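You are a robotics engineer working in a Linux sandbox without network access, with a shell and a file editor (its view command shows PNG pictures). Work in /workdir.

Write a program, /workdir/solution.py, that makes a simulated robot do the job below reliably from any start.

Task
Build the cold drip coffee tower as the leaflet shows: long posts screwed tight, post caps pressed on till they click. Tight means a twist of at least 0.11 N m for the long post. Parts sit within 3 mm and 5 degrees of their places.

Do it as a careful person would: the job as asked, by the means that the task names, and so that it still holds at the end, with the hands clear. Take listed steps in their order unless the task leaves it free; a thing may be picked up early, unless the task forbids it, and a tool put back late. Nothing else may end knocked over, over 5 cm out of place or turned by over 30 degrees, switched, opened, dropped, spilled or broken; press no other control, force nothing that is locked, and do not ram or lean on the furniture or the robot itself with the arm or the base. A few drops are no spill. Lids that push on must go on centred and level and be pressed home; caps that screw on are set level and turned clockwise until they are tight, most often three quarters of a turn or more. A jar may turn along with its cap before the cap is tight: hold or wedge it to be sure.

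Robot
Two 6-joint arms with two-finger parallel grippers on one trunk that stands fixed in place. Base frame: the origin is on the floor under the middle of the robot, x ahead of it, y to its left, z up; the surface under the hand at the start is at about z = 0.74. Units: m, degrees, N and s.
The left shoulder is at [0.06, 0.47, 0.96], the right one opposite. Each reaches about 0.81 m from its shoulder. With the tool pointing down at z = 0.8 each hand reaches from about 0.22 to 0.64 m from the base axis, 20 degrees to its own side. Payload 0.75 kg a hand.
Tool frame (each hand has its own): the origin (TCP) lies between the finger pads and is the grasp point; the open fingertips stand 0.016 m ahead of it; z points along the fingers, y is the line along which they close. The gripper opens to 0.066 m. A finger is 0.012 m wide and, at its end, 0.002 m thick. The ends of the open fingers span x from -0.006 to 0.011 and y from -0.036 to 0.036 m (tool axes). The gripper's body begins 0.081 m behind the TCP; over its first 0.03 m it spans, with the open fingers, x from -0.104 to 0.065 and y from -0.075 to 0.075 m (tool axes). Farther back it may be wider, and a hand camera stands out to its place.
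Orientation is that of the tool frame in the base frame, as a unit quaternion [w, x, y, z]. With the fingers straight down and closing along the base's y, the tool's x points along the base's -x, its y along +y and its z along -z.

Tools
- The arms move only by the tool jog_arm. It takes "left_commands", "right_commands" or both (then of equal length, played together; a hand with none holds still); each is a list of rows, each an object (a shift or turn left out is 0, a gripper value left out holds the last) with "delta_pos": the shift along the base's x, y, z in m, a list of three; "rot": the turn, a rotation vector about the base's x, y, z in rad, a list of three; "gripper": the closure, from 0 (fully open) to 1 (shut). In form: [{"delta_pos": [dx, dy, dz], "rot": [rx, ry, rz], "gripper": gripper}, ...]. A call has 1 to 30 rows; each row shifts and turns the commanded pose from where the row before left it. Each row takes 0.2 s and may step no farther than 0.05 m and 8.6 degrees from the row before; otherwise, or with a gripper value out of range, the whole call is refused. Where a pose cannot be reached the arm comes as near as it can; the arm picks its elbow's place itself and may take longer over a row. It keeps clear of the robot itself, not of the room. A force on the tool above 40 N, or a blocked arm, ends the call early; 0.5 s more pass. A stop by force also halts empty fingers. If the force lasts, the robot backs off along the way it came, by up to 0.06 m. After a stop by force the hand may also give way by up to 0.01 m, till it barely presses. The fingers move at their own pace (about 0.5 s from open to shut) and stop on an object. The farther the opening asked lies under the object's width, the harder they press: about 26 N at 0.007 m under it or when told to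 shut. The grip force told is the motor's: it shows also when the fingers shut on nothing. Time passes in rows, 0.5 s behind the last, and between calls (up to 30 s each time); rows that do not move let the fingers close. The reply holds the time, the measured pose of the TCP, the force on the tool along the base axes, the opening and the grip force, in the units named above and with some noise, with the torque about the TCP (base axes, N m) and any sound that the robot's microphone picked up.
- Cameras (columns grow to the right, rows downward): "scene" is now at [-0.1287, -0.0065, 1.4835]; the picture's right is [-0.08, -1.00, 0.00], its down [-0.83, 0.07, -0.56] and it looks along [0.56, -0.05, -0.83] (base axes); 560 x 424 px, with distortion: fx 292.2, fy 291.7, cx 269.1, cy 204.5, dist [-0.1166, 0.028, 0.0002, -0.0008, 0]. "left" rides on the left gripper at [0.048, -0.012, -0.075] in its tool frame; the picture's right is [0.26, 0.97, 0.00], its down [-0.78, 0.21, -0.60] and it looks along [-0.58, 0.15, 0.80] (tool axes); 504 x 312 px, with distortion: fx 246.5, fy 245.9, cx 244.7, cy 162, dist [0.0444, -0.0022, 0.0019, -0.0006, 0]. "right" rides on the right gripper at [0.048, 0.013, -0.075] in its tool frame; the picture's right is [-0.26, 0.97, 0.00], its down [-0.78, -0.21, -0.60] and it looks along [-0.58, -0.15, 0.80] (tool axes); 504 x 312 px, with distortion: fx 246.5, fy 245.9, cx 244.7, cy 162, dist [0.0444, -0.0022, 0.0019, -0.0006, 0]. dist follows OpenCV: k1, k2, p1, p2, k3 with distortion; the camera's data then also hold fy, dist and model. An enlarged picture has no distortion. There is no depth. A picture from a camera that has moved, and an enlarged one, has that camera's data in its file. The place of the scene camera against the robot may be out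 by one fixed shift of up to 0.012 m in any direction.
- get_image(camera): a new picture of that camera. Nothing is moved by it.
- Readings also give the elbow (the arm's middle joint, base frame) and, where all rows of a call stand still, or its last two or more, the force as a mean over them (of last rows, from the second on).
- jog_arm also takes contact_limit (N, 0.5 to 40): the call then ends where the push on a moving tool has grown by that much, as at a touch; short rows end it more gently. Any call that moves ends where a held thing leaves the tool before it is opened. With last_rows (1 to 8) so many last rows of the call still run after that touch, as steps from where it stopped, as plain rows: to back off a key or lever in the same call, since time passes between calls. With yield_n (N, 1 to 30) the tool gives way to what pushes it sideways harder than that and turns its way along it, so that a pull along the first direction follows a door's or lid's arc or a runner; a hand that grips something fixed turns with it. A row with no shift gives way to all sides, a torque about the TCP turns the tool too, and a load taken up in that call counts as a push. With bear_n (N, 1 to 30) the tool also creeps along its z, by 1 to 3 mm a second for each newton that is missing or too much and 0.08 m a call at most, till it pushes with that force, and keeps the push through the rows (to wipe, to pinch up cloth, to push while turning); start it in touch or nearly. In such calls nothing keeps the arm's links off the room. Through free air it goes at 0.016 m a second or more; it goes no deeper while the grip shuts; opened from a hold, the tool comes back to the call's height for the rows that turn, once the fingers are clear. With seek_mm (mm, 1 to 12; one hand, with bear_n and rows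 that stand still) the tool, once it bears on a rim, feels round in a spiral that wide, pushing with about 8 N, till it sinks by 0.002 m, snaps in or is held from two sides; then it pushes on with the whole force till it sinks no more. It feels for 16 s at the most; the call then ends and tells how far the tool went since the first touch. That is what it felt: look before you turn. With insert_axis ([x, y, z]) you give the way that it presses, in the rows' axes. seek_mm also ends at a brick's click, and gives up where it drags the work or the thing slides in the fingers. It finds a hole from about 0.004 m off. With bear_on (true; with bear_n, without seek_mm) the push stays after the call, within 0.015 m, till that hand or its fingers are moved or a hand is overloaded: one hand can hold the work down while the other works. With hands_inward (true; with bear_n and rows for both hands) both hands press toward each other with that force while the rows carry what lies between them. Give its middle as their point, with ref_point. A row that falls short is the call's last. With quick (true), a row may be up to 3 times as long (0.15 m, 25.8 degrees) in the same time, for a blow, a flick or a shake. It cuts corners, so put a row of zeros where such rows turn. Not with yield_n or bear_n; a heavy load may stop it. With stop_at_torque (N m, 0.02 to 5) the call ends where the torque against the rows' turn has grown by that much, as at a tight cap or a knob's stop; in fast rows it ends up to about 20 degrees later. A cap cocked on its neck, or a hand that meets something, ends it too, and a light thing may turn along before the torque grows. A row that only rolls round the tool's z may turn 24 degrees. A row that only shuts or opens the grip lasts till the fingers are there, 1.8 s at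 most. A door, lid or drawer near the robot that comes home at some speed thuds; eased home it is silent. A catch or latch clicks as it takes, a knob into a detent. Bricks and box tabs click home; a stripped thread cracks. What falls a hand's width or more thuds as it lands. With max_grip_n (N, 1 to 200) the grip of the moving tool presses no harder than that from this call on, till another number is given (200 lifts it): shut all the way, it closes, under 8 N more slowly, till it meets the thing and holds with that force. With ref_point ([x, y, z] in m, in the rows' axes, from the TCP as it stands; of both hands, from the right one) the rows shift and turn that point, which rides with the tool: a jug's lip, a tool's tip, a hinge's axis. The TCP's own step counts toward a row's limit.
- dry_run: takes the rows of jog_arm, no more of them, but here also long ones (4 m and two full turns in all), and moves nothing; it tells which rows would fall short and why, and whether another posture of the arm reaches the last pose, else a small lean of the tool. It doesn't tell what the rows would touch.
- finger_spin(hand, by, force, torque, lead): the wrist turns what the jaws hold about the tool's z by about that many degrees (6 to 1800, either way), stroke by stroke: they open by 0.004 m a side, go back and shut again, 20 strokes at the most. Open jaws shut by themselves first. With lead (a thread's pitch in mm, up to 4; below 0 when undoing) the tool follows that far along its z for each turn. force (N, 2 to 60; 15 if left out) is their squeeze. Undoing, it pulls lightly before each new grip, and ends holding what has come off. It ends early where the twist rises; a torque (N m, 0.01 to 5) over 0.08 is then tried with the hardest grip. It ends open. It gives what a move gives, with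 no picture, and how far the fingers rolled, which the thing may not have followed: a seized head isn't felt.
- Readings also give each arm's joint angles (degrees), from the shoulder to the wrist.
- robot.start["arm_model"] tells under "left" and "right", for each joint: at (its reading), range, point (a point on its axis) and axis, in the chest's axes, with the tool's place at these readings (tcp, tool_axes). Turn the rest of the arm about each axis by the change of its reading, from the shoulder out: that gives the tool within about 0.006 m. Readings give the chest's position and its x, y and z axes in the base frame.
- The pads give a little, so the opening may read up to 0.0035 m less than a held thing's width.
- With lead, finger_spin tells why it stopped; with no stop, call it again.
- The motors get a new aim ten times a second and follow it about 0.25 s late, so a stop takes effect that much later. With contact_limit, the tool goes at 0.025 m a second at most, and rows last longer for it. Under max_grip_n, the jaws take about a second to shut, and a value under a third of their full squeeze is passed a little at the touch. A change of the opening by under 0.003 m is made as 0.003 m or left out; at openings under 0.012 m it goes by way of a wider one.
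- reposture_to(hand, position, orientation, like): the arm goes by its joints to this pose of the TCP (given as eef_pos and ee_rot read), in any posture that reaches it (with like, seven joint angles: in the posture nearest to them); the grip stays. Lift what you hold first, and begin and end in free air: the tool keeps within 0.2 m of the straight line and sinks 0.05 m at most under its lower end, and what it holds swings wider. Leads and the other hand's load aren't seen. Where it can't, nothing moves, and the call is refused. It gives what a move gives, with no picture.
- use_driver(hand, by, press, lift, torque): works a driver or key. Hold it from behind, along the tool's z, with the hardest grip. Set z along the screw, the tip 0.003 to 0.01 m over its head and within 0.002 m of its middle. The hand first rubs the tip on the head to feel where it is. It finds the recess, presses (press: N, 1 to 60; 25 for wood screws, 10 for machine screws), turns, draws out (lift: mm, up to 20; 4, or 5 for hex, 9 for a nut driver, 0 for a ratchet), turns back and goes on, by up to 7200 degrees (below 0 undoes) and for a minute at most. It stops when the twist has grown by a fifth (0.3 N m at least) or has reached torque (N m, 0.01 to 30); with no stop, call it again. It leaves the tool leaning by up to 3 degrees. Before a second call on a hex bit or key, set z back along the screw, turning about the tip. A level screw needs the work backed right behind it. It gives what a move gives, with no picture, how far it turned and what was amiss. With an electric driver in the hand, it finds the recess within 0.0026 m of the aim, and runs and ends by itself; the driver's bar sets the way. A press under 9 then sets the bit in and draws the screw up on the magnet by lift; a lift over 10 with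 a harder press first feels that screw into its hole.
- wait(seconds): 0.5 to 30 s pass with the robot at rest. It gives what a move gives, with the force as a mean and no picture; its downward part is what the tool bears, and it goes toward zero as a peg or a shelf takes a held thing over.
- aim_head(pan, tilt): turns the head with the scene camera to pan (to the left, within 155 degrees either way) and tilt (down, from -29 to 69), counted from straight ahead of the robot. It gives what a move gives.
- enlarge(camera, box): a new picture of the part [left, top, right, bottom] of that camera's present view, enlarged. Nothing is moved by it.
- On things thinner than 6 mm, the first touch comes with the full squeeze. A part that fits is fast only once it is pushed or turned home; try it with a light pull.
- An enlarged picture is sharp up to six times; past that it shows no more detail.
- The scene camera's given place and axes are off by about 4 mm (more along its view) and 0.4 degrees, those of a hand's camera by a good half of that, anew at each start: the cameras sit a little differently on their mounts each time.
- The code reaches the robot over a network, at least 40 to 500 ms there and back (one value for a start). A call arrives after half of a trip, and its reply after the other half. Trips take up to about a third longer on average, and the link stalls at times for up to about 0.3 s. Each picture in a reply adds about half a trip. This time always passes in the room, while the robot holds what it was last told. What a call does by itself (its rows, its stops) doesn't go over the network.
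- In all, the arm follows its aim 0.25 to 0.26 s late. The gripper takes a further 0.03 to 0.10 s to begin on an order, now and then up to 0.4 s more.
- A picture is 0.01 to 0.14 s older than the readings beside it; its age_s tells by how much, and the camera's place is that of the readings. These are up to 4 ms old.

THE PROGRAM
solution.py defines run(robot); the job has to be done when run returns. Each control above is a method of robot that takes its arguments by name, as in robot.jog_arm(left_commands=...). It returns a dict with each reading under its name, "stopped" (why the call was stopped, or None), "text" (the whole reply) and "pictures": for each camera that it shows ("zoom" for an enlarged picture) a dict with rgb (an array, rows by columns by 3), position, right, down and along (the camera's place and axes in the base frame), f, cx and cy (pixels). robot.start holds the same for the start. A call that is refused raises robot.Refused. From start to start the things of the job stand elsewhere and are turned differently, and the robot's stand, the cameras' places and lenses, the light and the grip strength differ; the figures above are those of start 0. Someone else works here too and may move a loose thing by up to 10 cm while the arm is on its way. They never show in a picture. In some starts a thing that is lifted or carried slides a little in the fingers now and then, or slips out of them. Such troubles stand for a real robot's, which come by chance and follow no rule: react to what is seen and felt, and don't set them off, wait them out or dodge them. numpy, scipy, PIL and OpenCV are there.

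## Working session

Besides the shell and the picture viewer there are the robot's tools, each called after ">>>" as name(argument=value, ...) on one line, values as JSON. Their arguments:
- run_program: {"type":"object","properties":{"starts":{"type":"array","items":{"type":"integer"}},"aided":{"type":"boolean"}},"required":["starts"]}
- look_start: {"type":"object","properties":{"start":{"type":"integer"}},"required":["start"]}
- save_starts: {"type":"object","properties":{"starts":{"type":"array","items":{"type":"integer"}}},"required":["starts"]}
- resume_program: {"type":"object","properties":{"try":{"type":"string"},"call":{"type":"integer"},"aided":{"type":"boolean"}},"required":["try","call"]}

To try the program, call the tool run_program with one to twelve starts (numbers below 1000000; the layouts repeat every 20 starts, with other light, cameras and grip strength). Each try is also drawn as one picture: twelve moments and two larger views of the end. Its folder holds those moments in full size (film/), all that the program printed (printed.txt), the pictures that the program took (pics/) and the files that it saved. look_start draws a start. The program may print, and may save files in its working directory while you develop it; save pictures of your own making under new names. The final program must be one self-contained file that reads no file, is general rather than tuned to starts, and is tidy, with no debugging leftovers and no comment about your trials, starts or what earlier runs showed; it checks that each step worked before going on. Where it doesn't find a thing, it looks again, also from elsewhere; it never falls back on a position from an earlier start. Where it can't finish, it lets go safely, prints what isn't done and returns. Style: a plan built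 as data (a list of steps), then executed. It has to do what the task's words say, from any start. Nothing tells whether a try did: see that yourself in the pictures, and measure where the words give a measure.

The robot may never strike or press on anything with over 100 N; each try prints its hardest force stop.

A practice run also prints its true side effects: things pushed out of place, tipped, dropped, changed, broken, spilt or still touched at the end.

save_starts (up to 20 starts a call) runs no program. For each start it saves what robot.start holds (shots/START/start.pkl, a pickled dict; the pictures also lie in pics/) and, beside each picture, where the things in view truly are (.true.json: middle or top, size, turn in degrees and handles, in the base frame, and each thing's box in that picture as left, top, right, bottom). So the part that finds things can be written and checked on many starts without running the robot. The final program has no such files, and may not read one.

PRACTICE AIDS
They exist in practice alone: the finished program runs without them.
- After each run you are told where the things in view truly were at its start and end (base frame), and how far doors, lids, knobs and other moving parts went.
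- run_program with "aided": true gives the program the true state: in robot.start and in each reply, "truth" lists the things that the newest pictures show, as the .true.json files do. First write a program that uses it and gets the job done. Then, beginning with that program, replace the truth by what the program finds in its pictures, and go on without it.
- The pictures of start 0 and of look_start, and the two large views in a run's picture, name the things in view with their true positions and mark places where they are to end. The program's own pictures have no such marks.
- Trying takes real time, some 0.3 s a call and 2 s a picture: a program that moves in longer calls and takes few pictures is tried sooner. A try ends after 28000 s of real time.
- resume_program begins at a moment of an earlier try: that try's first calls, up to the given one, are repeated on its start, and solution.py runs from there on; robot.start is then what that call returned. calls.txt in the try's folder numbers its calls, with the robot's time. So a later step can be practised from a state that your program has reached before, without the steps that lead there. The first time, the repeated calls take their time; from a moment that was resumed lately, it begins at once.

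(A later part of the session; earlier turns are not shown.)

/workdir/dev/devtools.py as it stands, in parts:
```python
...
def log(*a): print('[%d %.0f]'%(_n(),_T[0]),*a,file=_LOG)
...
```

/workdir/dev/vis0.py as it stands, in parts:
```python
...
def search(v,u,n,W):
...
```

```bash
cd /workdir && cat src/e_search.py src/g_motion.py
```

```text
# ---------------------------------------------------------------- finding parts

MAT_AREA = np.array([[x, y, 0.008] for x in (-0.52, 0.52) for y in (-0.19, 0.29)])
MAT_SPOTS = np.array([[x, y, 0.008] for x in np.linspace(-0.35, 0.35, 29) for y in np.linspace(-0.12, 0.12, 11)])
LEAFLET_LEAN = 62.5 * DEG
ATTITUDES = ("standing", "lying", "leaning")
LIKELY_PLACES = 4000
TINT_BELOW, TINT_ABOVE = np.array([1.2, 0.17, 0.3]), np.array([0.6, 0.17, 0.3])
TABLE_FRONT = -0.16


def floor_under(world, points, kinds=("mat",)):
    """The height of the table, or of the highest board of these kinds, under each point."""
    height = np.full(points.shape[:-1], TABLE_TOP + world.table.local[2, 3])
    for board in world.parts:
        if board.kind in kinds and board.carrier not in SIDES:
            where, (length, width, _, top) = world.where(board), np.array(board.shape.slab) * MM
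            over = np.all(abs((points - where[:3, 3])[..., :2] @ where[:2, :2]) < [length, width], axis=-1)
            height[over] = np.maximum(height[over], where[2, 3] + top)
    return height


def on_floor(shape, turn):
    """The pose of a shape that is turned like this, with its middle over the origin and its lowest point at z = 0."""
    return shifted(turn, -np.r_[apply(turn, shape.middle)[:2], apply(turn, shape.skin())[:, 2].min()])


def fallen_poses(shape):
    """The ways other than upright in which a round part can lie."""
    if shape.slab:
        return []
    profile = np.array([[sign * r, z] for _, _, r, *ends in shape.tubes for z in ends for sign in (1, -1)])
    hull, weight_at, poses = ConvexHull(profile), np.array([0, 0.45 * shape.height]), []
    for (a, b), (outward, upward, _) in zip(profile[hull.simplices], hull.equations):
        share = (weight_at - a) @ (b - a) / ((b - a) @ (b - a))
        if outward > -1e-6 and upward > -0.999 and 0 < share < 1 and norm(b - a) > norm(weight_at - a) / 3:
            poses.append(on_floor(shape, about(1, np.arctan2(outward, -upward))))
    return poses


def resting_poses(shape, attitude, step):
    """The poses, over the origin, in which to look for a part that stands, lies or leans on something."""
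    if attitude == "standing":
        rests = [np.eye(4)]
    elif attitude == "lying":
        rests = fallen_poses(shape)
    else:
        pitches = (-32, -18, -8, 8, 18, 32) if shape.slab else (18, 40, 60, 75, 110, 125)
        rests = [on_floor(shape, about(1, pitch * DEG)) for pitch in pitches]
    turns = np.arange(0, np.pi if shape.slab else 2 * np.pi, 1.4 * step / shape.size)
    return [about(2, a) @ rest for rest in rests for a in (turns if shape.slab or abs(rest[2, 2]) < 0.999 else [0])]


def unexplained_edges(world, picture, camera, shrink):
    """The picture's edge maps without the outlines of the known parts and the drawings on the leaflet."""
    maps = picture.edge_map(shrink)
    explained = np.zeros(maps.shape[1:], np.uint8)
    for part in world.parts:
        where = inverse(camera) @ world.where(part)
        outline = visible_outline(picture, part.shape, where)
        dashes = outline.normals @ [[0, 1], [-1, 0]] * 0.035 * part.shape.size * picture.focal
        dashes /= apply(where, outline.points)[:, 2:]
        ends = np.stack([outline.pixels - dashes, outline.pixels + dashes], axis=1)
        cv2.polylines(explained, list((ends / shrink + 0.5).astype(np.int32)), False, 1, 3)
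        if part.kind == "leaflet":
            rim = apply(where, np.maximum(part.shape.edge_points * 1.02, [-1, -0.125, 0]))
            cv2.fillConvexPoly(explained, cv2.convexHull((picture.pixels(rim) / shrink).astype(np.int32)), 1)
    return np.where(explained, np.minimum(maps, 0.02), maps)


def alike(shape, a, b, distance):
    """Whether two poses of a shape are within this distance and point much the same way."""
    along = abs(a[:3, 0] @ b[:3, 0]) if shape.slab else 1
    return norm(apply(a - b, shape.middle)) < distance and min(along, a[:3, 2] @ b[:3, 2]) > 0.94


def likely_poses(world, picture, shape, attitude, corners):
    """Tries the part's outline all over the area between the corners. Gives the best poses and the grid's step."""
    camera = world.camera(picture)[0]
    step = 2 * MM + 0.07 * np.sqrt(shape.radius * shape.size)
    low, high = corners.min(axis=0), corners.max(axis=0)
    places = np.stack(np.meshgrid(*[np.arange(low[k], high[k], step) for k in (0, 1)], [0.0]), -1).reshape(-1, 3)
    places[:, 2] = floor_under(world, places, ("mat",) if attitude == "leaning" else ("mat", "base", "shelf"))
    seen = apply(inverse(camera), places)
    on_table = apply(inverse(world.where(world.of_kind("mat")[0])), places)[:, 1] > TABLE_FRONT
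    shown = on_table & (seen[:, 2] > 0.05) & picture.shows(picture.pixels(seen))
    places, seen = places[shown], seen[shown]
    if not len(places):
        return [], step
    shrink = int(np.clip(0.6 * step * picture.focal / np.median(seen[:, 2]), 1, 12) + 0.5)
    maps = unexplained_edges(world, picture, camera, shrink)
    if attitude != "standing":
        busy = cv2.GaussianBlur(np.maximum(maps.max(axis=0) - 0.03, 0), (0, 0), 0.7 * shape.size / step)
        x, y = (picture.pixels(seen) / shrink).astype(int).T
        busiest = np.argsort(-busy[y, x])[:LIKELY_PLACES]
        places, seen = places[busiest], seen[busiest]
    cells = np.unique(np.floor(seen[:, :2] / seen[:, 2:] / 0.22), axis=0, return_inverse=True)[1].ravel()
    trials = []
    for rest in resting_poses(shape, attitude, step):
        for cell in range(cells.max() + 1):
            members = np.flatnonzero(cells == cell)
            where = inverse(camera) @ shifted(rest, places[members].mean(axis=0))
            outline = visible_outline(picture, shape, where)
            if len(outline.points) >= FEW:
                spacing = 0.13 * shape.size * picture.focal / max(where[2, 3], 0.05)
                few = np.unique(outline.pixels // spacing @ [1, 1000], return_index=True)[1]
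                points = seen[members, None] + apply(rest, outline.points[few]) @ camera[:3, :3]
                score = picture.match(picture.pixels(points), outline.normals[few], shrink, maps) * len(few) ** 0.5
                trials += [(score[k], shifted(rest, places[members[k]])) for k in np.argsort(-score)[:12]]
    trials.sort(key=lambda trial: -trial[0])
    solids = [(part.shape, inverse(world.where(part))) for part in world.parts if part.kind not in ("mat", "peg")]
    best = []
    for _, where in trials[:2000]:
        middle = apply(where, shape.middle[None])
        near = [other for other in best if norm(apply(other, shape.middle) - middle[0]) < 1.5 * shape.size]
        if len(near) == 6 or any(alike(shape, where, other, 3 * step) for other in near):
            continue
        if (all(solid.distance(apply(into, middle))[0] > 5 * MM for solid, into in solids)
                and has_its_tint(world, picture, shape, inverse(camera) @ where, 1.5)):
            best.append(where)
            if len(best) == 14:
                break
    return best, step


def has_its_tint(world, picture, shape, where, leniency=1.0):
    """Whether a part at this pose in the camera's frame has its colour against the mat's. It may be in shadow."""
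    mat, camera = world.of_kind("mat")[0], world.camera(picture)[0]
    colours = []
    for points in (apply(where, shape.middle + 0.6 * (shape.skin() - shape.middle)),
                   apply(inverse(camera) @ world.where(mat), MAT_SPOTS)):
        pixels = picture.pixels(points)
        pixels = pixels[picture.shows(pixels) & (points[:, 2] > 0.02)]
        if len(pixels) < 12:
            return True
        colours.append(np.median(picture.sample(pixels[None])[0], axis=0) + 5)
    red, green, blue = np.log(colours[0] / colours[1])
    off = (np.array([(red + green + blue) / 3, red - green, blue - green]) - shape.tint) / leniency
    return np.all((-TINT_BELOW < off) & (off < TINT_ABOVE))


def plausible(world, picture, part, fit, least_share):
    """Whether enough of the fitted part shows, and it has the right colour and stands clear of the known ones."""
    eye = inverse(fit.where)[:3, 3]
    whole = np.sum(~part.shape.hides(part.shape.outline(eye)[0], eye))
    if fit.support < 0.72 or fit.count < max(24, least_share * whole * (0.5 if fit.support > 0.92 else 1)):
        return False
    points = apply(world.camera(picture)[0] @ fit.where, part.shape.skin())
    clear = all(np.mean(other.shape.distance(apply(inverse(world.where(other)), points)) < -2.5 * MM) < 0.3
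                for other in world.parts if other is not part and other.kind not in ("mat", "peg"))
    trace("tint", part.kind, None, clear, fit.support, fit.count)
    return clear and has_its_tint(world, picture, part.shape, fit.where)


def settled(world, part, where, step, attitude):
    """A guess (pose, covariance) for a part that rests near this pose. Across the edge of the mat it may lean."""
    if attitude == "leaning":
        return where, level_spread(part.shape, where, 7, 1.3 * step / MM)
    points, middle = apply(where, part.shape.skin()), apply(where, part.shape.middle)
    uneven = np.ptp(floor_under(world, middle + 1.2 * (points - middle))) > 2 * MM and part.kind != "base"
    if uneven:
        x, y, _ = (points - middle).T
        roll, pitch, rise = linprog([0, 0, 1], -np.c_[y, -x, np.ones(len(x))], points[:, 2] - floor_under(world, points),
                                    bounds=[(-0.25, 0.25), (-0.25, 0.25), (None, None)]).x
        where = pose(middle + UP * rise, [roll, pitch, 0]) @ pose(-middle) @ where
    upright = tilt(where) < 0.3
    lean = 4 if uneven or not upright else 0.3
    turn = 0.1 if upright and not part.shape.slab else np.degrees(step / part.shape.size)
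    return where, level_spread(part.shape, where, (lean, lean, turn), (step / MM, step / MM, 3 if uneven else 0.6))


def merit(world, pictures, part, guess, least_share):
    """How well a guess for a part fits the pictures; 0 unless the first shows it there and no other denies it."""
    world.restart(part, *guess)
    first = fit_part(world, pictures[0], part)
    if not (first and first.good and plausible(world, pictures[0], part, first, least_share)):
        return 0
    world.learn(first.slope, first.information, first.pull, first.noise)
    fits = [first, *filter(None, (fit_part(world, picture, part) for picture in pictures[1:]))]
    return 0 if any(fit.bad for fit in fits) else sum((fit.support - 0.5) * fit.count ** 0.5 for fit in fits)


def find(world, pictures, part, corners, attitudes=ATTITUDES[:1], hints=()):
    """Looks for a part at the hinted poses and in the area between the corners, and learns its pose if it is there."""
    part.found = False
    guesses = [((where, level_spread(part.shape, where, 2, (1.5, 1.5, 4))), 0.2) for where in hints]
    for attitude in attitudes:
        poses, step = likely_poses(world, pictures[0], part.shape, attitude, corners)
        poses = [where if where[:3, 0] @ part.local[:3, 0] > 0 else where @ about(2, np.pi) for where in poses]
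        guesses += [(settled(world, part, where, step, attitude), 0.5) for where in poses]
    merits = []
    for guess in guesses:
        with world.supposing():
            merits.append(merit(world, pictures, part, *guess))
    if max(merits, default=0) > 0:
        world.restart(part, *guesses[np.argmax(merits)][0])
        for picture in pictures:
            observe(world, picture, [part], fresh=True)
    return part.found


def find_board(world, picture, part):
    """Finds the mat as a grey field, or the leaflet as a white one, that does not go on beyond its rim."""
    red, green, blue = np.moveaxis(picture.smooth + 5, -1, 0)
    warmth = np.log(red / blue)
    half = np.array([*part.shape.slab[:2], np.inf]) * MM
    if part.kind == "mat":
        shade = green / np.median(green[warmth > np.percentile(warmth, 85)])
        field = np.clip(2 - warmth / 0.14, 0, 1) * np.clip(shade / 0.12 - 3.3, 0, 1) * (shade < 1.3)
        rest, distances = np.eye(4), np.arange(0.28, 0.6, 0.008)
    else:
        field = np.clip(blue / np.percentile(blue, 98) / 0.2 - 3.3, 0, 1)
        rest, distances = about(0, LEAFLET_LEAN) @ pose([0, half[1], 0]), np.arange(0.45, 0.85, 0.008)
    rim = part.shape.edge_points[:len(part.shape.edge_points) // 2:2]
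    bands = np.vstack([rim * (1 + offset * MM / half) for offset in (-30, -8, 8, 20)])
    into_camera = inverse(world.camera(picture)[0])
    places = np.array([[x, y, TABLE_TOP] for x in distances for y in np.arange(-0.4, 0.4, 0.008)])
    best = -np.inf, None
    for turn in np.arange(-116, -63, 2) * DEG:
        pixels = picture.pixels(apply(into_camera, places[:, None] + apply(about(2, turn) @ rest, bands)))
        values = cv2.remap(field.astype(np.float32), pixels.astype(np.float32), None, cv2.INTER_LINEAR)
        inner, outer = values.reshape(len(places), 2, -1).mean(axis=2).T
        contrast = np.where(inner > 0.4, inner - 3 * outer, -np.inf)
        if contrast.max() > best[0]:
            best = contrast.max(), pose(places[contrast.argmax()], UP * turn) @ rest
    trace("board", part.kind, best[0], field)
    if best[1] is not None:
        lean = 0.1 if part.kind == "mat" else 1
        world.restart(part, best[1], level_spread(part.shape, best[1], (lean, lean, 1.5), (6, 6, 0.3)))
        observe(world, picture, [part])

# ---------------------------------------------------------------- driving the robot

STIFFNESS = np.array([130.0, 190.0, 190.0, 45.0, 90.0, 40.0])
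STIR = 0.06 * DEG


def joint_lead(side, q, ways):
    """How far the joints' commands must lead them when they last moved these ways (-1 to 1)."""
    reach = norm((links(side, q)[2] - SHOULDER[side])[:2])
    friction = np.array([0.07, 1.4 * reach, 0.38, 0.16, 0.2, 0.04])
    return (ways * friction + [0, -1.2 * reach, 0.3, 0, -0.8, 0]) * DEG


def levers(side, q, point):
    """How each joint moves a point of the tool frame, one row a joint."""
    tool, twists = forward(side, q)
    return twists[3:].T + np.cross(twists[:3].T, apply(tool, point))


def read_pose(reply, side):
    w, *axis = reply[side + "_ee_rot"]
    angle = 2 * np.arctan2(norm(axis), w)
    return pose(reply[side + "_eef_pos"], np.array(axis) / norm(axis) * angle)


def read_joints(reply, side):
    angles = np.array(reply[side + "_joint angles"])[[0, 1, 3, 4, 5, 6]] * DEG
    return angles * ([-1, 1, 1, -1, 1, -1] if side == "left" else 1)


class Rig:
    """The robot and what it knows. aim is each arm's commanded pose, ways how each joint last moved."""

    def __init__(self, robot):
        self.robot, self.world = robot, World()
        self.lenses, self.clicks = robot.start["pictures"], 0
        self.note(robot.start)
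        self.mount = {side: inverse(self.world.reading[side]) @ camera_pose(self.lenses[side]) for side in SIDES}
        self.ways = {side: np.zeros(6) for side in SIDES}
        self.aim = {}
        for side in SIDES:
            self.rest_aim(side)
        robot.aim_head(pan=0, tilt=54)
        self.scene_pose = self.take("scene").given

    def note(self, reply):
        for side in SIDES:
            self.world.note_arm(side, read_pose(reply, side), read_joints(reply, side), reply[side + "_finger_gap"])
        self.reply = reply
        self.clicks += any(sound in str(reply.get("heard")) for sound in ("snap", "click"))
        return reply

    def send(self, side, aims, closure=None, **options):
        """Plays commanded poses, one a row. Gives why the robot stopped early, or None."""
        rows = []
        for aim in aims:
            last = self.aim[side]
            shift, turn = aim[:3, 3] - last[:3, 3], rotation_vector(aim[:3, :3] @ last[:3, :3].T)
            count = int(max(norm(shift) / 0.049, norm(turn) / (8.5 * DEG))) + 1
            rows += [{"delta_pos": (shift / count).tolist(), "rot": (turn / count).tolist()} for _ in range(count)]
            self.aim[side] = aim
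        if closure is not None:
            rows[0]["gripper"] = closure
        return self.jog(side, rows, **options)

    def jog(self, side, rows, **options):
        for first in range(0, len(rows), 30):
            reply = self.note(self.robot.jog_arm(**{side + "_commands": rows[first:first + 30]}, **options))
            trouble = reply["stopped"] or next((key for key in reply if "out of reach" in key), None)
            if trouble:
                self.rest_aim(side)
                return trouble
        return None

    def rest_aim(self, side):
        """Takes the arm to be at rest and free, so that its command is its reading plus the friction lag."""
        self.aim[side] = self.command(side, joints_for(side, self.world.reading[side]))

    def command(self, side, q):
        return forward(side, q + joint_lead(side, q, self.ways[side]))[0]

    def follow(self, side, path, free=True):
        """Moves through joint angles, leading each joint by its friction so that it ends where it should."""
        at = joints_for(side, self.world.reading[side])
        aims = []
        for q in path:
            moves = abs(q - at) > STIR
            self.ways[side] = np.where(moves, np.sign(q - at), self.ways[side])
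            at = np.where(moves, q, at)
            aims.append(self.command(side, q))
        stopped = self.send(side, aims + aims[-1:])
        trace("follow", self, side, path)
        if free:
            self.rest_aim(side)
        if stopped:
            raise Setback(f"the {side} arm was stopped: {stopped}")

    def angles(self, side, tool):
        """The joint readings at which the tool truly has this pose."""
        q = joints_for(side, self.world.reading_for(side, tool))
        if q[2] < ELBOW_OFFSET + 3 * DEG or abs(q[5]) > 174.5 * DEG:
            raise Setback(f"a pose is out of reach of the {side} arm")
        return q

    def travel(self, side, tool):
        """Goes to a tool pose by a way that is clear of all known things."""
        *path, goal = plan_path(self.world, side, self.angles(side, tool))
        self.follow(side, path[1:] + [path[-1] + (goal - path[-1]) * share for share in (0.55, 0.85, 1)])

    def slide(self, side, tool, step=10 * MM, free=True):
        """Goes to a tool pose along a straight line."""
        start = self.world.where(side)
        away = to_twist(inverse(start) @ tool)
        count = int(max(norm(away[3:]) / step, norm(away[:3]) / (4 * DEG))) + 1
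        self.follow(side, [self.angles(side, between(start, tool, (k + 1) / count)) for k in range(count)], free)

    def home_in(self, side, tool, point=np.zeros(3), sideways=0.5 * MM, upright=1.5 * MM, tries=4):
        """Corrects the tool's pose until a point of the tool frame is this near to where it should be."""
        for _ in range(tries):
            off = apply(self.world.where(side), point) - apply(tool, point)
            if norm(off[:2]) < sideways and abs(off[2]) < upright:
                return
            self.slide(side, tool)

    def push(self, side, force, point=np.zeros(3), rows=2):
        """Makes a point of the tool frame, which touches something, push on it with this force."""
        q = joints_for(side, self.world.reading[side])
        bend = levers(side, q, point) @ force / STIFFNESS
        self.ways[side] = np.where(abs(bend) > STIR / 2, np.sign(bend), 0)
        last, aim = self.aim[side], self.command(side, q + bend)
        return self.send(side, [between(last, aim, (k + 1) / rows) for k in range(rows)])

    def roll(self, side, angle, step, **options):
        """Turns the last joint alone, to this angle."""
        start = self.aim[side]
        turn = angle - joints_for(side, start)[5]
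        count = int(abs(turn) / step) + 1
        row = {"rot": (start[:3, 2] * turn / count).tolist()}
        self.aim[side] = start @ about(2, turn)
        return self.jog(side, [row] * count, **options)

    def twist_felt(self, side):
        """The torque that opposes the roll of the tool, with the joint's friction in it."""
        return -self.world.reading[side][:3, 2] @ self.reply[side + "_torque"]

    def set_fingers(self, side, gap):
        if abs(self.world.gap[side] - gap) > 2.5 * MM:
            self.send(side, [self.aim[side]] * 2, closure=float(1 - gap / FULL_OPENING))
        return self.world.gap[side]

    def park(self, side):
        tool = tool_at(SHOULDER[side] + [0.25, 0, 0.15])
        if norm(self.world.where(side)[:3, 3] - tool[:3, 3]) > 0.04:
            self.travel(side, tool)

    def camera_now(self, camera):
        if camera == "scene":
            return self.scene_pose @ from_twist(self.world.state[self.world.camera_error[camera]])
        return self.world.where(camera) @ self.mount[camera]

    def take(self, camera, middle=0, zoom=1):
        """An enlarged picture around a pixel of the camera's plain view."""
        size = np.array(PICTURE_SIZE[camera])
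        corner = np.clip(middle - size / zoom / 2, 0, size - size / zoom)
        box = [int(round(v)) for v in np.r_[corner, corner + size / zoom]]
        data = self.robot.enlarge(camera=camera, box=box)["pictures"]["zoom"]
        self.world.renew(self.world.shake[camera], spread(0.04, 0.1))
        return Picture(camera, data["rgb"], camera_pose(data), data["f"], (data["cx"], data["cy"]))

    def plain_pixels(self, camera, points):
        lens = self.lenses[camera]
        seen = apply(inverse(self.camera_now(camera)), points)
        rays = np.clip(seen[:, :2] / np.maximum(seen[:, 2:], 0.01), -1.2, 1.2)
        square = (rays ** 2).sum(axis=1, keepdims=True)
        k1, k2 = lens.get("dist", (0, 0))[:2]
        return lens["f"] * rays * (1 + k1 * square + k2 * square ** 2) + [lens["cx"], lens["cy"]]

    def overview(self, corners):
        """One sharp picture of the area between these corners, put together from enlarged pictures."""
        focal, tile = 1400.0, np.array([520, 380])
        seen = apply(inverse(self.scene_pose), corners)
        rays = seen[:, :2] / seen[:, 2:]
        counts = np.round(np.ptp(rays, axis=0) * focal / tile + 0.2).astype(int)
        centre = counts * tile / 2 - focal * (rays.min(axis=0) + rays.max(axis=0)) / 2
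        size = tuple((counts * tile).tolist())
        rgb, painted = np.zeros((*size[::-1], 3), np.float32), np.zeros(size[::-1], bool)
        for middle in tile * (np.array(list(np.ndindex(*counts))) + 0.5):
            point = apply(self.camera_now("scene"), np.r_[(middle - centre) / focal, 1])
            piece = self.take("scene", self.plain_pixels("scene", point[None])[0], focal / self.lenses["scene"]["f"])
            scale = focal / piece.focal
            onto = np.c_[np.eye(2) * scale, centre - scale * piece.centre]
            layer = cv2.warpAffine(piece.rgb + np.float32(1), onto, size, flags=cv2.INTER_CUBIC,
                                   borderMode=cv2.BORDER_REPLICATE).clip(1)
            inside = cv2.warpAffine(np.ones(piece.rgb.shape[:2], np.float32), onto, size) > 0.999
            if (inside & painted).any():
                layer *= np.median(rgb[inside & painted] / layer[inside & painted], axis=0)
            rgb[~painted] = layer[~painted]
            painted |= inside
        return Picture("scene", rgb, self.scene_pose, focal, centre)

    def close_up(self, camera, subjects, border):
        """A picture framed on these parts."""
        size = np.array(PICTURE_SIZE[camera])
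        points = np.vstack([apply(self.world.where(part), part.shape.skin()) for part in subjects])
        pixels = np.clip(self.plain_pixels(camera, points), 0, size)
        low, high = pixels.min(axis=0), pixels.max(axis=0)
        zoom = np.clip((size / (high - low + 2 * border)).min(), *((4.5, 6) if camera == "scene" else (1, 2.5)))
        return self.take(camera, (low + high) / 2, zoom)

    def sees(self, side, part, supports=(), border=30):
        """Looks at a part, and at those that are to bear it, from the head and from the hand.

        True if it is where it should be, False if it is not, None if too little of it shows to tell."""
        world, subjects = self.world, [part, *supports]
        far = self.close_up("scene", subjects, border)
        from_far = observe(world, far, [subject for subject in subjects if subject.carrier != side])
        trace("look", self, far, subjects)
        if supports and supports[0] in from_far and from_far[supports[0]].bad:
            raise Setback(f"the {supports[0].kind} is not where it was")
        near = self.close_up(side, subjects, border)
        from_near = observe(world, near, [other for other in world.parts if other.shape.tint], part)
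        trace("look", self, near, subjects)
        if part.carrier == side:
            clearly = part in from_near and from_near[part].good and from_near[part].support > 0.83
            from_far = observe(world, far, [part], fresh=clearly)
            trace("look", self, far, subjects)
        fits = [fits[part] for fits in (from_far, from_near) if part in fits]
        return True if any(fit.good for fit in fits) else False if any(fit.bad for fit in fits) else None
```

```bash
cd /workdir && grep -H EXAMINED runs/022_*/log.txt | cut -c1-200; echo; grep -h "\] down" runs/02*/log.txt runs/018*/log.txt | sed 's/.*down//; s/[][]//g' | python3 -c "
import sys, numpy as np
a=np.array([list(map(float,l.split())) for l in sys.stdin])
t=np.hypot(a[:,0],a[:,1]); s=np.hypot(a[:,3],a[:,4]); z=a[:,5]
print(len(a))
for n,v in (('tilt',t),('side',s),('z',z)): print(n, np.round(np.sort(v)[-12:],1), np.round(np.sort(v)[:3],1))
"; cat dev/ck.py; cat src/f_planning.py
```

```text
runs/022_start35/log.txt:[55 130] EXAMINED True None [567.96 281.27 766.88] [1.   0.06 0.01]
runs/022_start36/log.txt:[54 122] EXAMINED True None [540.41 -90.32 749.1 ] [ 0.55 -0.42 -0.72]
runs/022_start52/log.txt:[54 116] EXAMINED True None [ 576.56 -264.71  751.63] [ 0.7   0.09 -0.71]
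runs/022_start52/log.txt:[794 1150] EXAMINED True None [370.65  93.4  761.34] [ 0.01 -0.01 -1.  ]
runs/022_start56/log.txt:[54 123] EXAMINED True None [541.33 -91.32 749.  ] [ 0.57 -0.42 -0.71]
runs/022_start56/log.txt:[763 2043] EXAMINED False None [ 385.   -152.57  771.24] [0.49 0.85 0.18]
runs/022_start56/log.txt:[765 2052] EXAMINED False None [ 384.98 -152.57  771.25] [0.49 0.85 0.18]
runs/022_start56/log.txt:[767 2062] EXAMINED False None [ 384.99 -152.58  771.24] [0.49 0.85 0.18]
runs/022_start56/log.txt:[769 2070] EXAMINED False None [ 385.   -152.58  771.23] [0.49 0.85 0.18]
runs/022_start56/log.txt:[771 2080] EXAMINED False None [ 384.99 -152.56  771.2 ] [0.49 0.85 0.18]
runs/022_start56/log.txt:[774 2095] EXAMINED False None [ 384.99 -152.56  771.2 ] [0.49 0.85 0.18]
runs/022_start72/log.txt:[54 107] EXAMINED True None [ 585.74 -264.11  754.85] [ 0.71  0.1  -0.7 ]

205
tilt [ 1.2  1.4  1.5  1.7  2.4  2.6  3.6  4.4  7.1  8.3 12.2 12.8] [0.  0.1 0.1]
side [ 2.1  2.1  2.2  2.3  2.4  2.8  3.7  3.9  4.1  6.3  8.4 12.5] [0.  0.1 0.1]
z [1.5 1.6 2.  2.1 2.3 2.6 2.6 2.6 2.8 2.9 2.9 3. ] [-1.2 -0.9 -0.8]
# load a checkpoint offline: job=ck('018_start12',788)
exec(open('/workdir/dev/common.py').read())
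class _Q(pickle.Unpickler):
    def persistent_load(s,n): return None if n=='robot' else globals()[n]
def ck(run,n): return _Q(open(f'/workdir/runs/{run}/ck/{n}.pkl','rb')).load()
def overview_at(run,job,n):
    d=load(run); r=[r for r in d['rec'] if r['call']==n and r['camera']=='scene'][0]; w=job.world
    for h in SIDES: w.note_arm(h,r['reading'][h],r['joints'][h],r['gap'][h])
    return Picture('scene',cv2.imread('/workdir/runs/%s/ov/%03d_raw.png'%(run,n))[:,:,::-1].astype(np.float32),r['given'],r['focal'],r['centre'])
def crop(w,pic,shape,W,s=4,size=300):
    where=inverse(w.camera(pic)[0])@W; c=pic.pixels(apply(where,shape.middle))
    M=np.array([[s,0,size/2-c[0]*s],[0,s,size/2-c[1]*s]]); im=cv2.warpAffine(np.clip(pic.rgb,0,255).astype(np.uint8),M,(size,size),flags=cv2.INTER_CUBIC)
    for x,y in visible_outline(pic,shape,where).pixels*s+M[:,2]: cv2.circle(im,(int(x),int(y)),1,(0,255,0),-1)
    return im
def tint_of(world,picture,shape,where):
    mat, camera = world.of_kind("mat")[0], world.camera(picture)[0]; colours=[]
    for points in (apply(where, shape.middle + 0.6 * (shape.skin() - shape.middle)), apply(inverse(camera) @ world.where(mat), MAT_SPOTS)):
        pixels = picture.pixels(points); pixels = pixels[picture.shows(pixels) & (points[:, 2] > 0.02)]
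        if len(pixels)<12: return None
        colours.append(np.median(picture.sample(pixels[None])[0], axis=0) + 5)
    r,g,b=np.log(colours[0]/colours[1]); return np.array([(r+g+b)/3,r-g,b-g])
def first_look(run):
    n=sorted(int(f.split('/')[-1][:-4]) for f in glob.glob(f'/workdir/runs/{run}/ck/*.pkl'))[0]
    job=ck(run,n); w=job.world; d=load(run); k=min(int(f.split('/')[-1][:3]) for f in glob.glob(f'/workdir/runs/{run}/ov/*_raw.png')); pic=overview_at(run,job,k)
    r=[r for r in d['rec'] if r['call']==k][0]
    w.state[w.camera_error['scene']]=to_twist(inverse(r['given'])@r['cam']); w.cov[w.camera_error['scene'],w.camera_error['scene']]=spread(.1,1)
    for b in job.boards:
        for kind,W,c in r['parts']:
            if kind==b.kind: w.restart(b,W,spread(.2,1))
    job.rig.park=lambda s:None; job.rig.overview=lambda a:pic; job.examined=[]
    return job,pic,r


# ---------------------------------------------------------------- grasps and paths

LEAST_ROOM = 3 * MM
HEADINGS = np.arange(24) * 15 * DEG
LEANS = np.array([0, 10, 20, 30, 40, 50, 60, 75, 90, 110, 130, 160]) * DEG
LIFT = 0.035
RELAY_COST = 5.0


class Obstacles:
    """The robot's trunk, the things in the room apart from the ignored ones, and further (shape, pose) pairs."""

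    def __init__(self, world, ignored=(), further=()):
        self.world = world
        self.things = [(part.shape, world.where(part)) for part in world.parts
                       if part.kind != "mat" and part.carrier not in SIDES and part not in ignored] + [*TRUNK, *further]

    def room(self, points, far=0.04):
        """The distance of each point from the nearest thing, at most far."""
        flat = points.reshape(-1, 3)
        room = np.full(len(flat), far)
        low, high = flat.min(axis=0), flat.max(axis=0)
        for shape, where in self.things:
            middle = apply(where, shape.middle)
            if norm(middle - np.clip(middle, low, high)) < shape.size + far:
                near = np.flatnonzero(np.einsum("ij,ij->i", flat - middle, flat - middle) < (shape.size + far) ** 2)
                room[near] = np.minimum(room[near], shape.distance(apply(inverse(where), flat[near])))
        return room.reshape(points.shape[:-1])

    def room_for(self, tools, points, grazing=False):
        """For each tool pose, the least room around these points of the tool frame.

        With grazing, the fingertips may come close to the floor, and a little nearer to things."""
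        placed = points @ tools[:, :3, :3].transpose(0, 2, 1) + tools[:, None, :3, 3]
        tips = grazing & (points[:, 2] > -0.01)
        floor = (placed[..., 2] - floor_under(self.world, placed)) * np.where(tips, 8, 1)
        return np.minimum(self.room(placed) + tips * 2.5 * MM, floor).min(axis=1)


def above_floor(world, part):
    """The part's pose, raised where the estimate has it sunk into the floor."""
    where = world.where(part)
    skin = apply(where, part.shape.skin())
    return shifted(where, UP * max((floor_under(world, skin) - skin[:, 2]).max(), 0))


def opening_for(shape):
    return min(FULL_OPENING, (shape.grip[1] + np.clip(0.8 * shape.grip[1], 12, 18)) * MM)


def grasp_pose(shape, lean):
    """The tool's pose in the frame of a part that it holds with this lean. Thin parts are held across by the tips."""
    height, ahead = shape.grip[0] + abs(np.sin(2 * lean)), PAD_AHEAD
    if abs(lean) > 45 * DEG and shape.waist:
        height = shape.waist
        if shape.grip[1] < 30:
            ahead = 12 * MM if abs(lean) < 140 * DEG else 15 * MM
    return pose(UP * height * MM) @ about(1, np.pi - lean) @ pose(-UP * ahead)


def grips_for(shape):
    """The ways to hold a part: (side, grasp)."""
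    leans = [lean for lean in np.r_[LEANS, -LEANS[1:]] if shape.waist or abs(lean) < 55 * DEG]
    grasps = [grasp_pose(shape, lean) for lean in leans]
    points = hand_points(opening_for(shape))
    return [(side, grasp) for grasp in grasps if shape.distance(apply(grasp, points)).min() > MM for side in SIDES]


def stand_off(shape):
    """How far the tool goes back along its z to be clear of the part."""
    return max(shape.height - shape.grip[0] + 30, 50) * MM


def turns_of(shape):
    """The turns about its own z that leave a part looking the same."""
    return np.array([about(2, a) for a in (HEADINGS[::12] if shape.slab else HEADINGS)])


def strain(side, tools):
    """What it costs the arm to hold these tool poses; infinite where it cannot."""
    q = joints_for(side, tools)
    degrees = q / DEG
    cost = ((np.maximum(55 - degrees[..., 2], 0) / 18) ** 2 + (np.maximum(35 - degrees[..., 4], 0) / 12) ** 2
            + (degrees[..., 3] / 70) ** 2 + (degrees[..., 5] / 130) ** 4)
    return np.where(within_limits(q), cost, np.inf)


def holding_cost(side, shape, tools):
    """The arm's strain, and a price for leaning the tool."""
    lean = np.arccos(np.clip(-tools[..., 2, 2], -1, 1))
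    return np.where(lean < 80 * DEG, strain(side, tools) + (lean / ((40 if shape.slab else 55) * DEG)) ** 2, np.inf)


def best_stance(obstacles, side, shape, where, grasp, rise):
    """The cheapest tool pose for holding a part at this place with this grasp: (cost, pose).

    The hand must be able to come in along its z, and to carry the part straight up by rise."""
    tools = where @ turns_of(shape) @ grasp
    backed = [tools @ pose(-UP * stand_off(shape) * share) for share in (0.4, 1)]
    lifted = shifted(tools, UP * rise)
    cost = ((holding_cost(side, shape, tools) + holding_cost(side, shape, lifted)) / 2
            + np.where(strain(side, backed[1]) < np.inf, 0, np.inf))
    points = hand_points(opening_for(shape))
    best = np.inf, None
    for k in np.argsort(cost):
        if cost[k] >= best[0]:
            break
        room = obstacles.room_for(np.array([tools[k], backed[0][k], backed[1][k], lifted[k]]), points, True).min()
        total = cost[k] + (max(16 * MM - room, 0) / (6 * MM)) ** 2
        if room > LEAST_ROOM and total < best[0]:
            best = total, tools[k]
    return best


def within_reach(side, tool):
    """Joint angles for the tool pose, drawn in towards the shoulder where the arm's reach asks for that."""
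    wrist = tool[:3, 3] - tool[:3, 2] * HAND - SHOULDER[side]
    reach = np.sqrt(max(0.59 ** 2 - wrist[2] ** 2, 0.01))
    drawn_in = shifted(tool, -wrist * [1, 1, 0] * max(1 - reach / norm(wrist[:2]), 0))
    return np.clip(joints_for(side, drawn_in), JOINT_LOW, JOINT_HIGH)


def interpolate(side, corners, step, turn):
    """Joint angles along straight lines through the corners, at most a step and a turn of the tool apart."""
    path = [corners[0]]
    for a, b in zip(corners, corners[1:]):
        tools = [forward(side, a + (b - a) * share)[0] for share in np.linspace(0, 1, 7)]
        size = max(max(norm(m[:3, 3] - n[:3, 3]) / step, norm(rotation_vector(m[:3, :3] @ n[:3, :3].T)) / turn)
                   for m, n in zip(tools, tools[1:]))
        count = max(int(np.ceil(6 * size)), 1)
        path += [a + (b - a) * (k + 1) / count for k in range(count)]
    return path


def plan_path(world, side, goal):
    """Joint angles, one a row, of a clear way from where the arm is to the goal angles; slow where it is narrow."""
    obstacles, start = Obstacles(world), world.joints[side]
    points, held = hand_points(world.gap[side]), world.held_by(side)
    if held:
        points = np.vstack([points, apply(held.local, held.shape.skin())])

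    def room_along(path):
        tools = np.array([world.correction(side, q)[0] @ forward(side, q)[0] for q in path])
        forearms = np.array([np.linspace(*links(side, q)[1:], 8) for q in path])
        return np.minimum(obstacles.room_for(tools, points), obstacles.room(forearms, far=0.08).min(axis=1) - 0.038)

    def corners(vias):
        return [start, *[within_reach(side, via) for via in vias], goal]

    def rated(vias):
        room = room_along(interpolate(side, corners(vias), 15 * MM, 6 * DEG))
        lacking = max(min(LEAST_ROOM, room[0] - MM, room[-1] - MM) - room.min(), 0)
        return lacking, len(room) + ((np.maximum(30 * MM - room, 0) / (5 * MM)) ** 2).sum(), room.min(), vias

    def price(way):
        return way[1] + (2000 + 300 * way[0] / MM) * (way[0] > 0)

    ends = [forward(side, q)[0] for q in (start, goal)]
    ways = [rated([])]
    for extra in (0.01, 0.04, 0.09, 0.15, 0.22, 0.3):
        if ways[-1][2] < 30 * MM:
            top = max(end[2, 3] for end in ends) + extra
            ways.append(rated([shifted(end, UP * (top - end[2, 3])) for end in ends]))
    best, chance = min(ways, key=price), np.random.default_rng(0)
    fair = min(*room_along([start, goal]), 15 * MM) - MM
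    for trial in range(200):
        if best[2] >= fair or (trial >= 50 and best[0] == 0):
            break
        vias = list(best[3] or ends)
        vias[trial % 2] = shifted(vias[trial % 2], chance.normal(0, 0.02 + 0.02 * (trial % 3), 3))
        best = min(best, rated(vias), key=price)
    if best[0] > 0:
        raise Setback(f"no clear way for the {side} arm")
    path = interpolate(side, corners(best[3]), 10 * MM, 1.85 * DEG)
    room, rows, k = room_along(path), [start], 0
    while k < len(path) - 1:
        k = min(k + int(np.clip(room[k:k + 5].min() / (7 * MM), 1, 4)), len(path) - 1)
        rows.append(path[k])
    return rows


@dataclass
class Leg:
    """One carry: the hand, its pose in the part's frame as it takes it, and the part's pose as it is put down."""
    cost: float
    part: Part
    side: str
    grasp: np.ndarray
    end: np.ndarray
    relay: bool


def relay_spots(obstacles, shape, rests, groups):
    """A few clear spots on the mat, with a price for crowding, that suit some grip from each of the groups."""
    world = obstacles.world
    mat, half = world.where(world.of_kind("mat")[0]), np.array(SHAPES["mat"].slab[:2]) * MM - 12 * MM
    step = 0.02 if len(rests) < 7 else 0.04
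    places = apply(mat, np.array([[x, y, 0] for x in np.arange(-half[0], half[0], step)
                                  for y in np.arange(-half[1], half[1], step)]))
    places[:, 2] = floor_under(world, places)
    spots = np.array([shifted(rest, place) for place in places for rest in rests])
    points = shape.skin() @ spots[:, :3, :3].transpose(0, 2, 1) + spots[:, None, :3, 3]
    room = obstacles.room(points).min(axis=1)
    usable = np.all(abs(apply(inverse(mat), points)[..., :2]) < half, axis=(1, 2)) & (room > 12 * MM)
    spots, crowding = spots[usable], (np.maximum(35 * MM - room[usable], 0) / (14 * MM)) ** 2
    turned = spots[:, None] @ turns_of(shape)[::1 if shape.slab else 2]
    guess = crowding + sum(np.min([holding_cost(side, shape, turned @ grasp).min(axis=1, initial=np.inf)
                                   for side, grasp in group], axis=0) for group in groups)
    chosen = []
    for k in np.argsort(guess):
        if guess[k] < np.inf and len(chosen) < 12 and all(norm(spots[k] - other).sum() > 0.035 for other, _ in chosen):
            chosen.append((spots[k], crowding[k]))
    return chosen


def plan_leg(world, part, goal, rise, shunned, later=None, ignored=()):
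    """The first carry of the cheapest way to bring a part to its goal, maybe by way of spots on the mat.

    shunned are earlier legs that went wrong. With later, a list of (shape, pose) that will stand in the room
    by the time the part is needed, the part is only put aside. The ignored parts do not count as obstacles."""
    shape, start = part.shape, above_floor(world, part)
    now, then = Obstacles(world, [part, *ignored]), Obstacles(world, [part, *ignored], later or ())
    grips = grips_for(shape)
    failed = [leg for leg in shunned if leg.part is part]

    def dislike(side, grasp):
        sideways, foot_unseen = grasp[2, 2] > -0.7, inverse(grasp)[0, 3] > 0.03
        tried = sum(leg.side == side and norm(leg.grasp[2] - grasp[2]) < 0.25 for leg in failed)
        return 1.0 * sideways + 1.0 * foot_unseen + 2.0 * tried

    def stances(obstacles, where, height):
        return [best_stance(obstacles, side, shape, where, grasp, height) for side, grasp in grips]

    def as_held(side, grasp):
        tools = start @ turns_of(shape) @ grasp
        misfit = norm((tools - world.where(side))[:, :3, :3].reshape(-1, 9))
        return (0.0 if side == part.carrier and misfit.min() < 0.33 else np.inf), tools[misfit.argmin()]

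    takes = [as_held(*grip) for grip in grips] if part.carrier in SIDES else stances(now, start, LIFT)
    places, tolls = [takes, stances(then, goal, rise)], [np.inf, 0.0]
    groups = [[grip for grip, (cost, _) in zip(grips, place) if cost < np.inf] for place in places]
    groups[1] = groups[1] or (grips if later is not None else [])
    upright = [about(2, a) for a in (HEADINGS[:12:2] if shape.slab else [0])]
    fallen = [about(2, a) @ rest for rest in fallen_poses(shape) for a in HEADINGS[::2]]
    lying, tipped = [[rest for rest in fallen if low < rest[2, 2] < high] for low, high in ((-0.3, 0.3), (-0.9, -0.3))]
    across, from_below = [[(side, grasp) for side, grasp in grips if low < grasp[2, 2] < high]
                          for low, high in ((-0.6, -0.2), (0.2, 0.8))]
    searches = [([], RELAY_COST + 3), ([(upright, groups)], 25)]
    if lying and across and tilt(start) > 0.5:
        searches.append(([(lying, [groups[0] + from_below, across]), (upright, [across, groups[1]])], 60))
        if tipped and from_below:
            searches.append(([(tipped, [groups[0], from_below])], 0))
    if not all(groups):
        return None
    for relays, enough in searches:
        for rests, suited in relays:
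            for spot, crowding in relay_spots(then, shape, rests, suited):
                places.append(stances(then, spot, LIFT))
                tolls.append(RELAY_COST + crowding + 4.0 * sum(norm((leg.end - spot)[:3, 3]) < 0.04 for leg in failed))
        holds = np.array([[cost for cost, _ in place] for place in places]) + [dislike(*grip) for grip in grips]
        carries = (holds[:, None] + holds).min(axis=2) + tolls
        onward = np.r_[np.inf, 0, np.full(len(places) - 2, np.inf if later is None else 60)]
        for _ in range(3):
            onward[2:] = np.minimum(onward, (carries + onward).min(axis=1))[2:]
        total = carries[0] + onward
        total[1] = total[1] if later is None else np.inf
        if total.min() < enough:
            break
    if total.min() == np.inf:
        return None
    there = total.argmin()
    grip = (holds[0] + holds[there]).argmin()
    grasp = inverse(start) @ takes[grip][1]
    return Leg(total.min(), part, grips[grip][0], grasp, places[there][grip][1] @ inverse(grasp), there != 1)
```

```bash
cd /workdir && python3 - <<'E'
import glob,re,numpy as np
for f in sorted(glob.glob('runs/0[12]*/log.txt')):
    step=''
    L=open(f).read().split('\n')
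    for i,l in enumerate(L):
        if ' STEP ' in l: step=l
        m=re.search(r'\] down \[(.*)\]',l)
        if m:
            a=np.array(list(map(float,m.group(1).split())))
            if np.hypot(*a[:2])>3 or np.hypot(*a[3:5])>2.6 or abs(a[5])>2.5:
                print(f[5:17],step[:45],'|',l[:60]); print('      ',L[i-2][-90:],'|',L[i-1][-50:])
E
```

```text
017_start25/ [810 1012] STEP put on: water cup cpu 103 | [855 1073] down [ -5.15  -1.65   0.09   1.42  -3.25 -10.03]
       [855 1073] look right 258 *shelf:1.00/49/1.1 cap:0.93/66/1.2 MOVED *waterc:0.86/116/0.7 | 55 1073] look scene 1446 MOVED *waterc:0.67/46/1.9
017_start25/ [872 1095] STEP put on: lid cpu 110 | [912 1140] down [ 0.02  0.61  0.11 -2.39 -1.62  0.01]
       [912 1140] look right 342 shelf:1.00/21/0.8 cap:1.00/30/1.2 *lid:0.85/87/2.7 | [912 1140] look scene 1445 *lid:0.82/73/2.0
017_start28/ [52 88] STEP put on: first long post cpu 25 | [85 126] down [ 0.18  0.06 -0.01 -0.01 -0.08  2.98]
       [85 126] look left 250 *base:0.98/58/1.1 longpo:1.00/25/2.0 *longpo:0.97/96/5.0 | [85 126] look scene 1168 *longpo:0.95/24/1.3
017_start28/ [276 382] STEP put on: carafe cpu 39 | [318 425] down [-0.32 -0.06 -0.03  2.15 -4.31  8.81]
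       [318 425] look left 250 *base:0.98/40/1.2 shortp:0.91/56/0.5 MOVED *carafe:0.90/135/0.5 | [318 425] look scene 1181 *carafe:0.95/61/2.9
017_start28/ [696 826] STEP put on: second cap cpu 91 | [735 875] down [-0.32 -0.15 -0.07  1.4  -2.29  3.08]
       [735 875] look right 343 waterc:0.92/117/0.9 shelf:1.00/36/1.5 *cap:0.97/78/0.6 | [735 875] look scene 1178 *cap:0.97/36/0.9
018_start13/ [788 1208] STEP put on: second cap cpu 112 | [829 1265] down [ 0.72  0.01  0.07  1.18  2.49 -0.29]
       k right 342 shelf:0.96/27/0.8 shelf:1.00/108/1.9 filter:0.95/25/0.2 MOVED *cap:0.95/75/1.0 | [829 1265] look scene 1385 *cap:0.91/48/0.5
020_start17/ [82 137] STEP put on: first long post cpu 34 | [112 175] down [-0.12  0.01  0.71 -1.46 -0.38  2.64]
       [112 175] look left 250 *base:0.78/60/3.1 longpo:0.98/51/4.1 MOVED *longpo:0.94/94/0.9 | [112 175] look scene 1291 *longpo:0.83/24/2.3
020_start18/ [408 556] STEP put on: stem filter cpu 68 | [453 607] down [-0.92  3.52  0.44 -0.48 -0.66  1.38]
       .87/35/0.5 shelf:0.95/22/0.7 *filter:0.95/64/0.5 cap:0.90/81/1.6 MOVED *stemfi:0.89/70/0.6 | [453 607] look scene 1424 *stemfi:0.85/26/1.1
020_start19/ [369 523] STEP put on: filter cup cpu 56 | [407 571] down [ 0.46  0.2  -0.32 -0.63  1.16  2.96]
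       ok left 264 longpo:0.93/34/1.1 *shelf:0.92/39/1.0 !stemfi:0.38/21/1.0 *filter:0.95/160/4.1 | [407 571] look scene 1232 *filter:0.89/63/1.4
020_start19/ [462 637] STEP put on: first short post cpu 6 | [502 688] down [-4.31  0.66  0.08 -0.72  0.01  1.03]
       [502 688] look right 256 shelf:0.95/19/2.4 MOVED *shortp:0.85/88/1.2 | [502 688] look scene 1231 
020_start19/ [813 1097] STEP put on: lid cpu 105 | [854 1146] down [ 0.56 -0.14 -0.13 -1.81  3.68 -0.02]
       6] look right 352 !*waterc:0.60/23/4.0 shelf:0.94/32/2.7 cap:0.95/53/0.7 *lid:0.87/144/3.3 | [854 1146] look scene 1230 *lid:0.84/76/1.8
022_start35/ [55 130] STEP put on: first long post cpu 46 | [87 176] down [-1.14 -2.32 -0.15  3.42 -1.53  1.54]
       [87 176] look left 250 *base:0.97/79/1.5 longpo:1.00/25/0.5 MOVED *longpo:0.87/76/0.9 | [87 176] look scene 1463 !*longpo:0.51/25/1.2
022_start36/ [54 122] STEP put on: first long post cpu 50 | [90 189] down [0.09 0.44 0.67 0.41 0.02 2.91]
       9/64/0.8 shortp:0.96/44/1.1 shortp:1.00/27/0.7 shelf:0.97/35/0.5 MOVED *longpo:0.92/90/0.9 | [90 189] look scene 1249 
022_start38/ [412 601] STEP put on: stem filter cpu 74 | [456 661] down [ 0.85  8.24 -0.54 -6.34 -0.16  0.39]
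       r:1.00/62/1.9 cap:0.88/76/1.2 cap:0.91/72/1.1 shortp:1.00/26/1.2 MOVED *stemfi:0.91/70/1.4 | [456 661] look scene 1485 
022_start38/ [412 601] STEP put on: stem filter cpu 74 | [470 690] down [ 1.73 12.71 -0.15 -8.35  0.4   2.31]
       .85/73/1.1 cap:0.90/72/1.2 shortp:0.96/23/0.4 shortp:1.00/14/0.6 MOVED *stemfi:0.92/58/2.2 | [470 690] look scene 1500 
022_start38/ [863 1188] STEP put on: lid cpu 148 | [905 1236] down [-0.24 -0.55 -0.07  0.03 -0.42  2.65]
       49 *base:1.00/26/1.8 shelf:1.00/56/3.3 shelf:1.00/42/1.8 cap:0.84/19/0.6 *lid:0.91/154/1.4 | [905 1236] look scene 1502 *lid:0.82/106/1.1
022_start52/ [440 667] STEP put on: stem filter cpu 92 | [482 730] down [10.6   5.97  0.29 -5.65 11.18 -0.07]
       79/35/1.3 *filter:0.98/52/1.4 waterc:0.95/90/0.8 lid:0.91/47/0.8 MOVED *stemfi:0.90/86/2.4 | [482 730] look scene 1340 
022_start56/ [205 355] STEP put on: second long post cpu 7 | [240 418] down [0.16 0.76 0.41 0.6  1.1  2.81]
       0/37/4.0 shortp:0.96/51/3.3 shortp:0.93/28/1.4 shelf:0.93/28/1.9 MOVED *longpo:0.84/90/0.6 | [240 418] look scene 1471 
022_start56/ [349 590] STEP put on: carafe cpu 85 | [391 653] down [ 0.21 -0.39 -0.36  1.51 -0.93  2.58]
       [391 653] look left 250 *base:0.91/50/1.6 !*carafe:0.74/116/16.5 | [391 653] look scene 1473 !*carafe:0.78/32/20.1
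022_start56/ [491 788] STEP put on: stem filter cpu 107 | [534 852] down [ 5.59 -4.33 -0.22  2.61  2.86  2.87]
       71/0.8 *filter:0.99/84/0.8 carafe:1.00/20/0.7 longpo:0.97/32/0.6 MOVED *stemfi:0.89/72/1.5 | [534 852] look scene 1488 *stemfi:0.87/15/0.6
```

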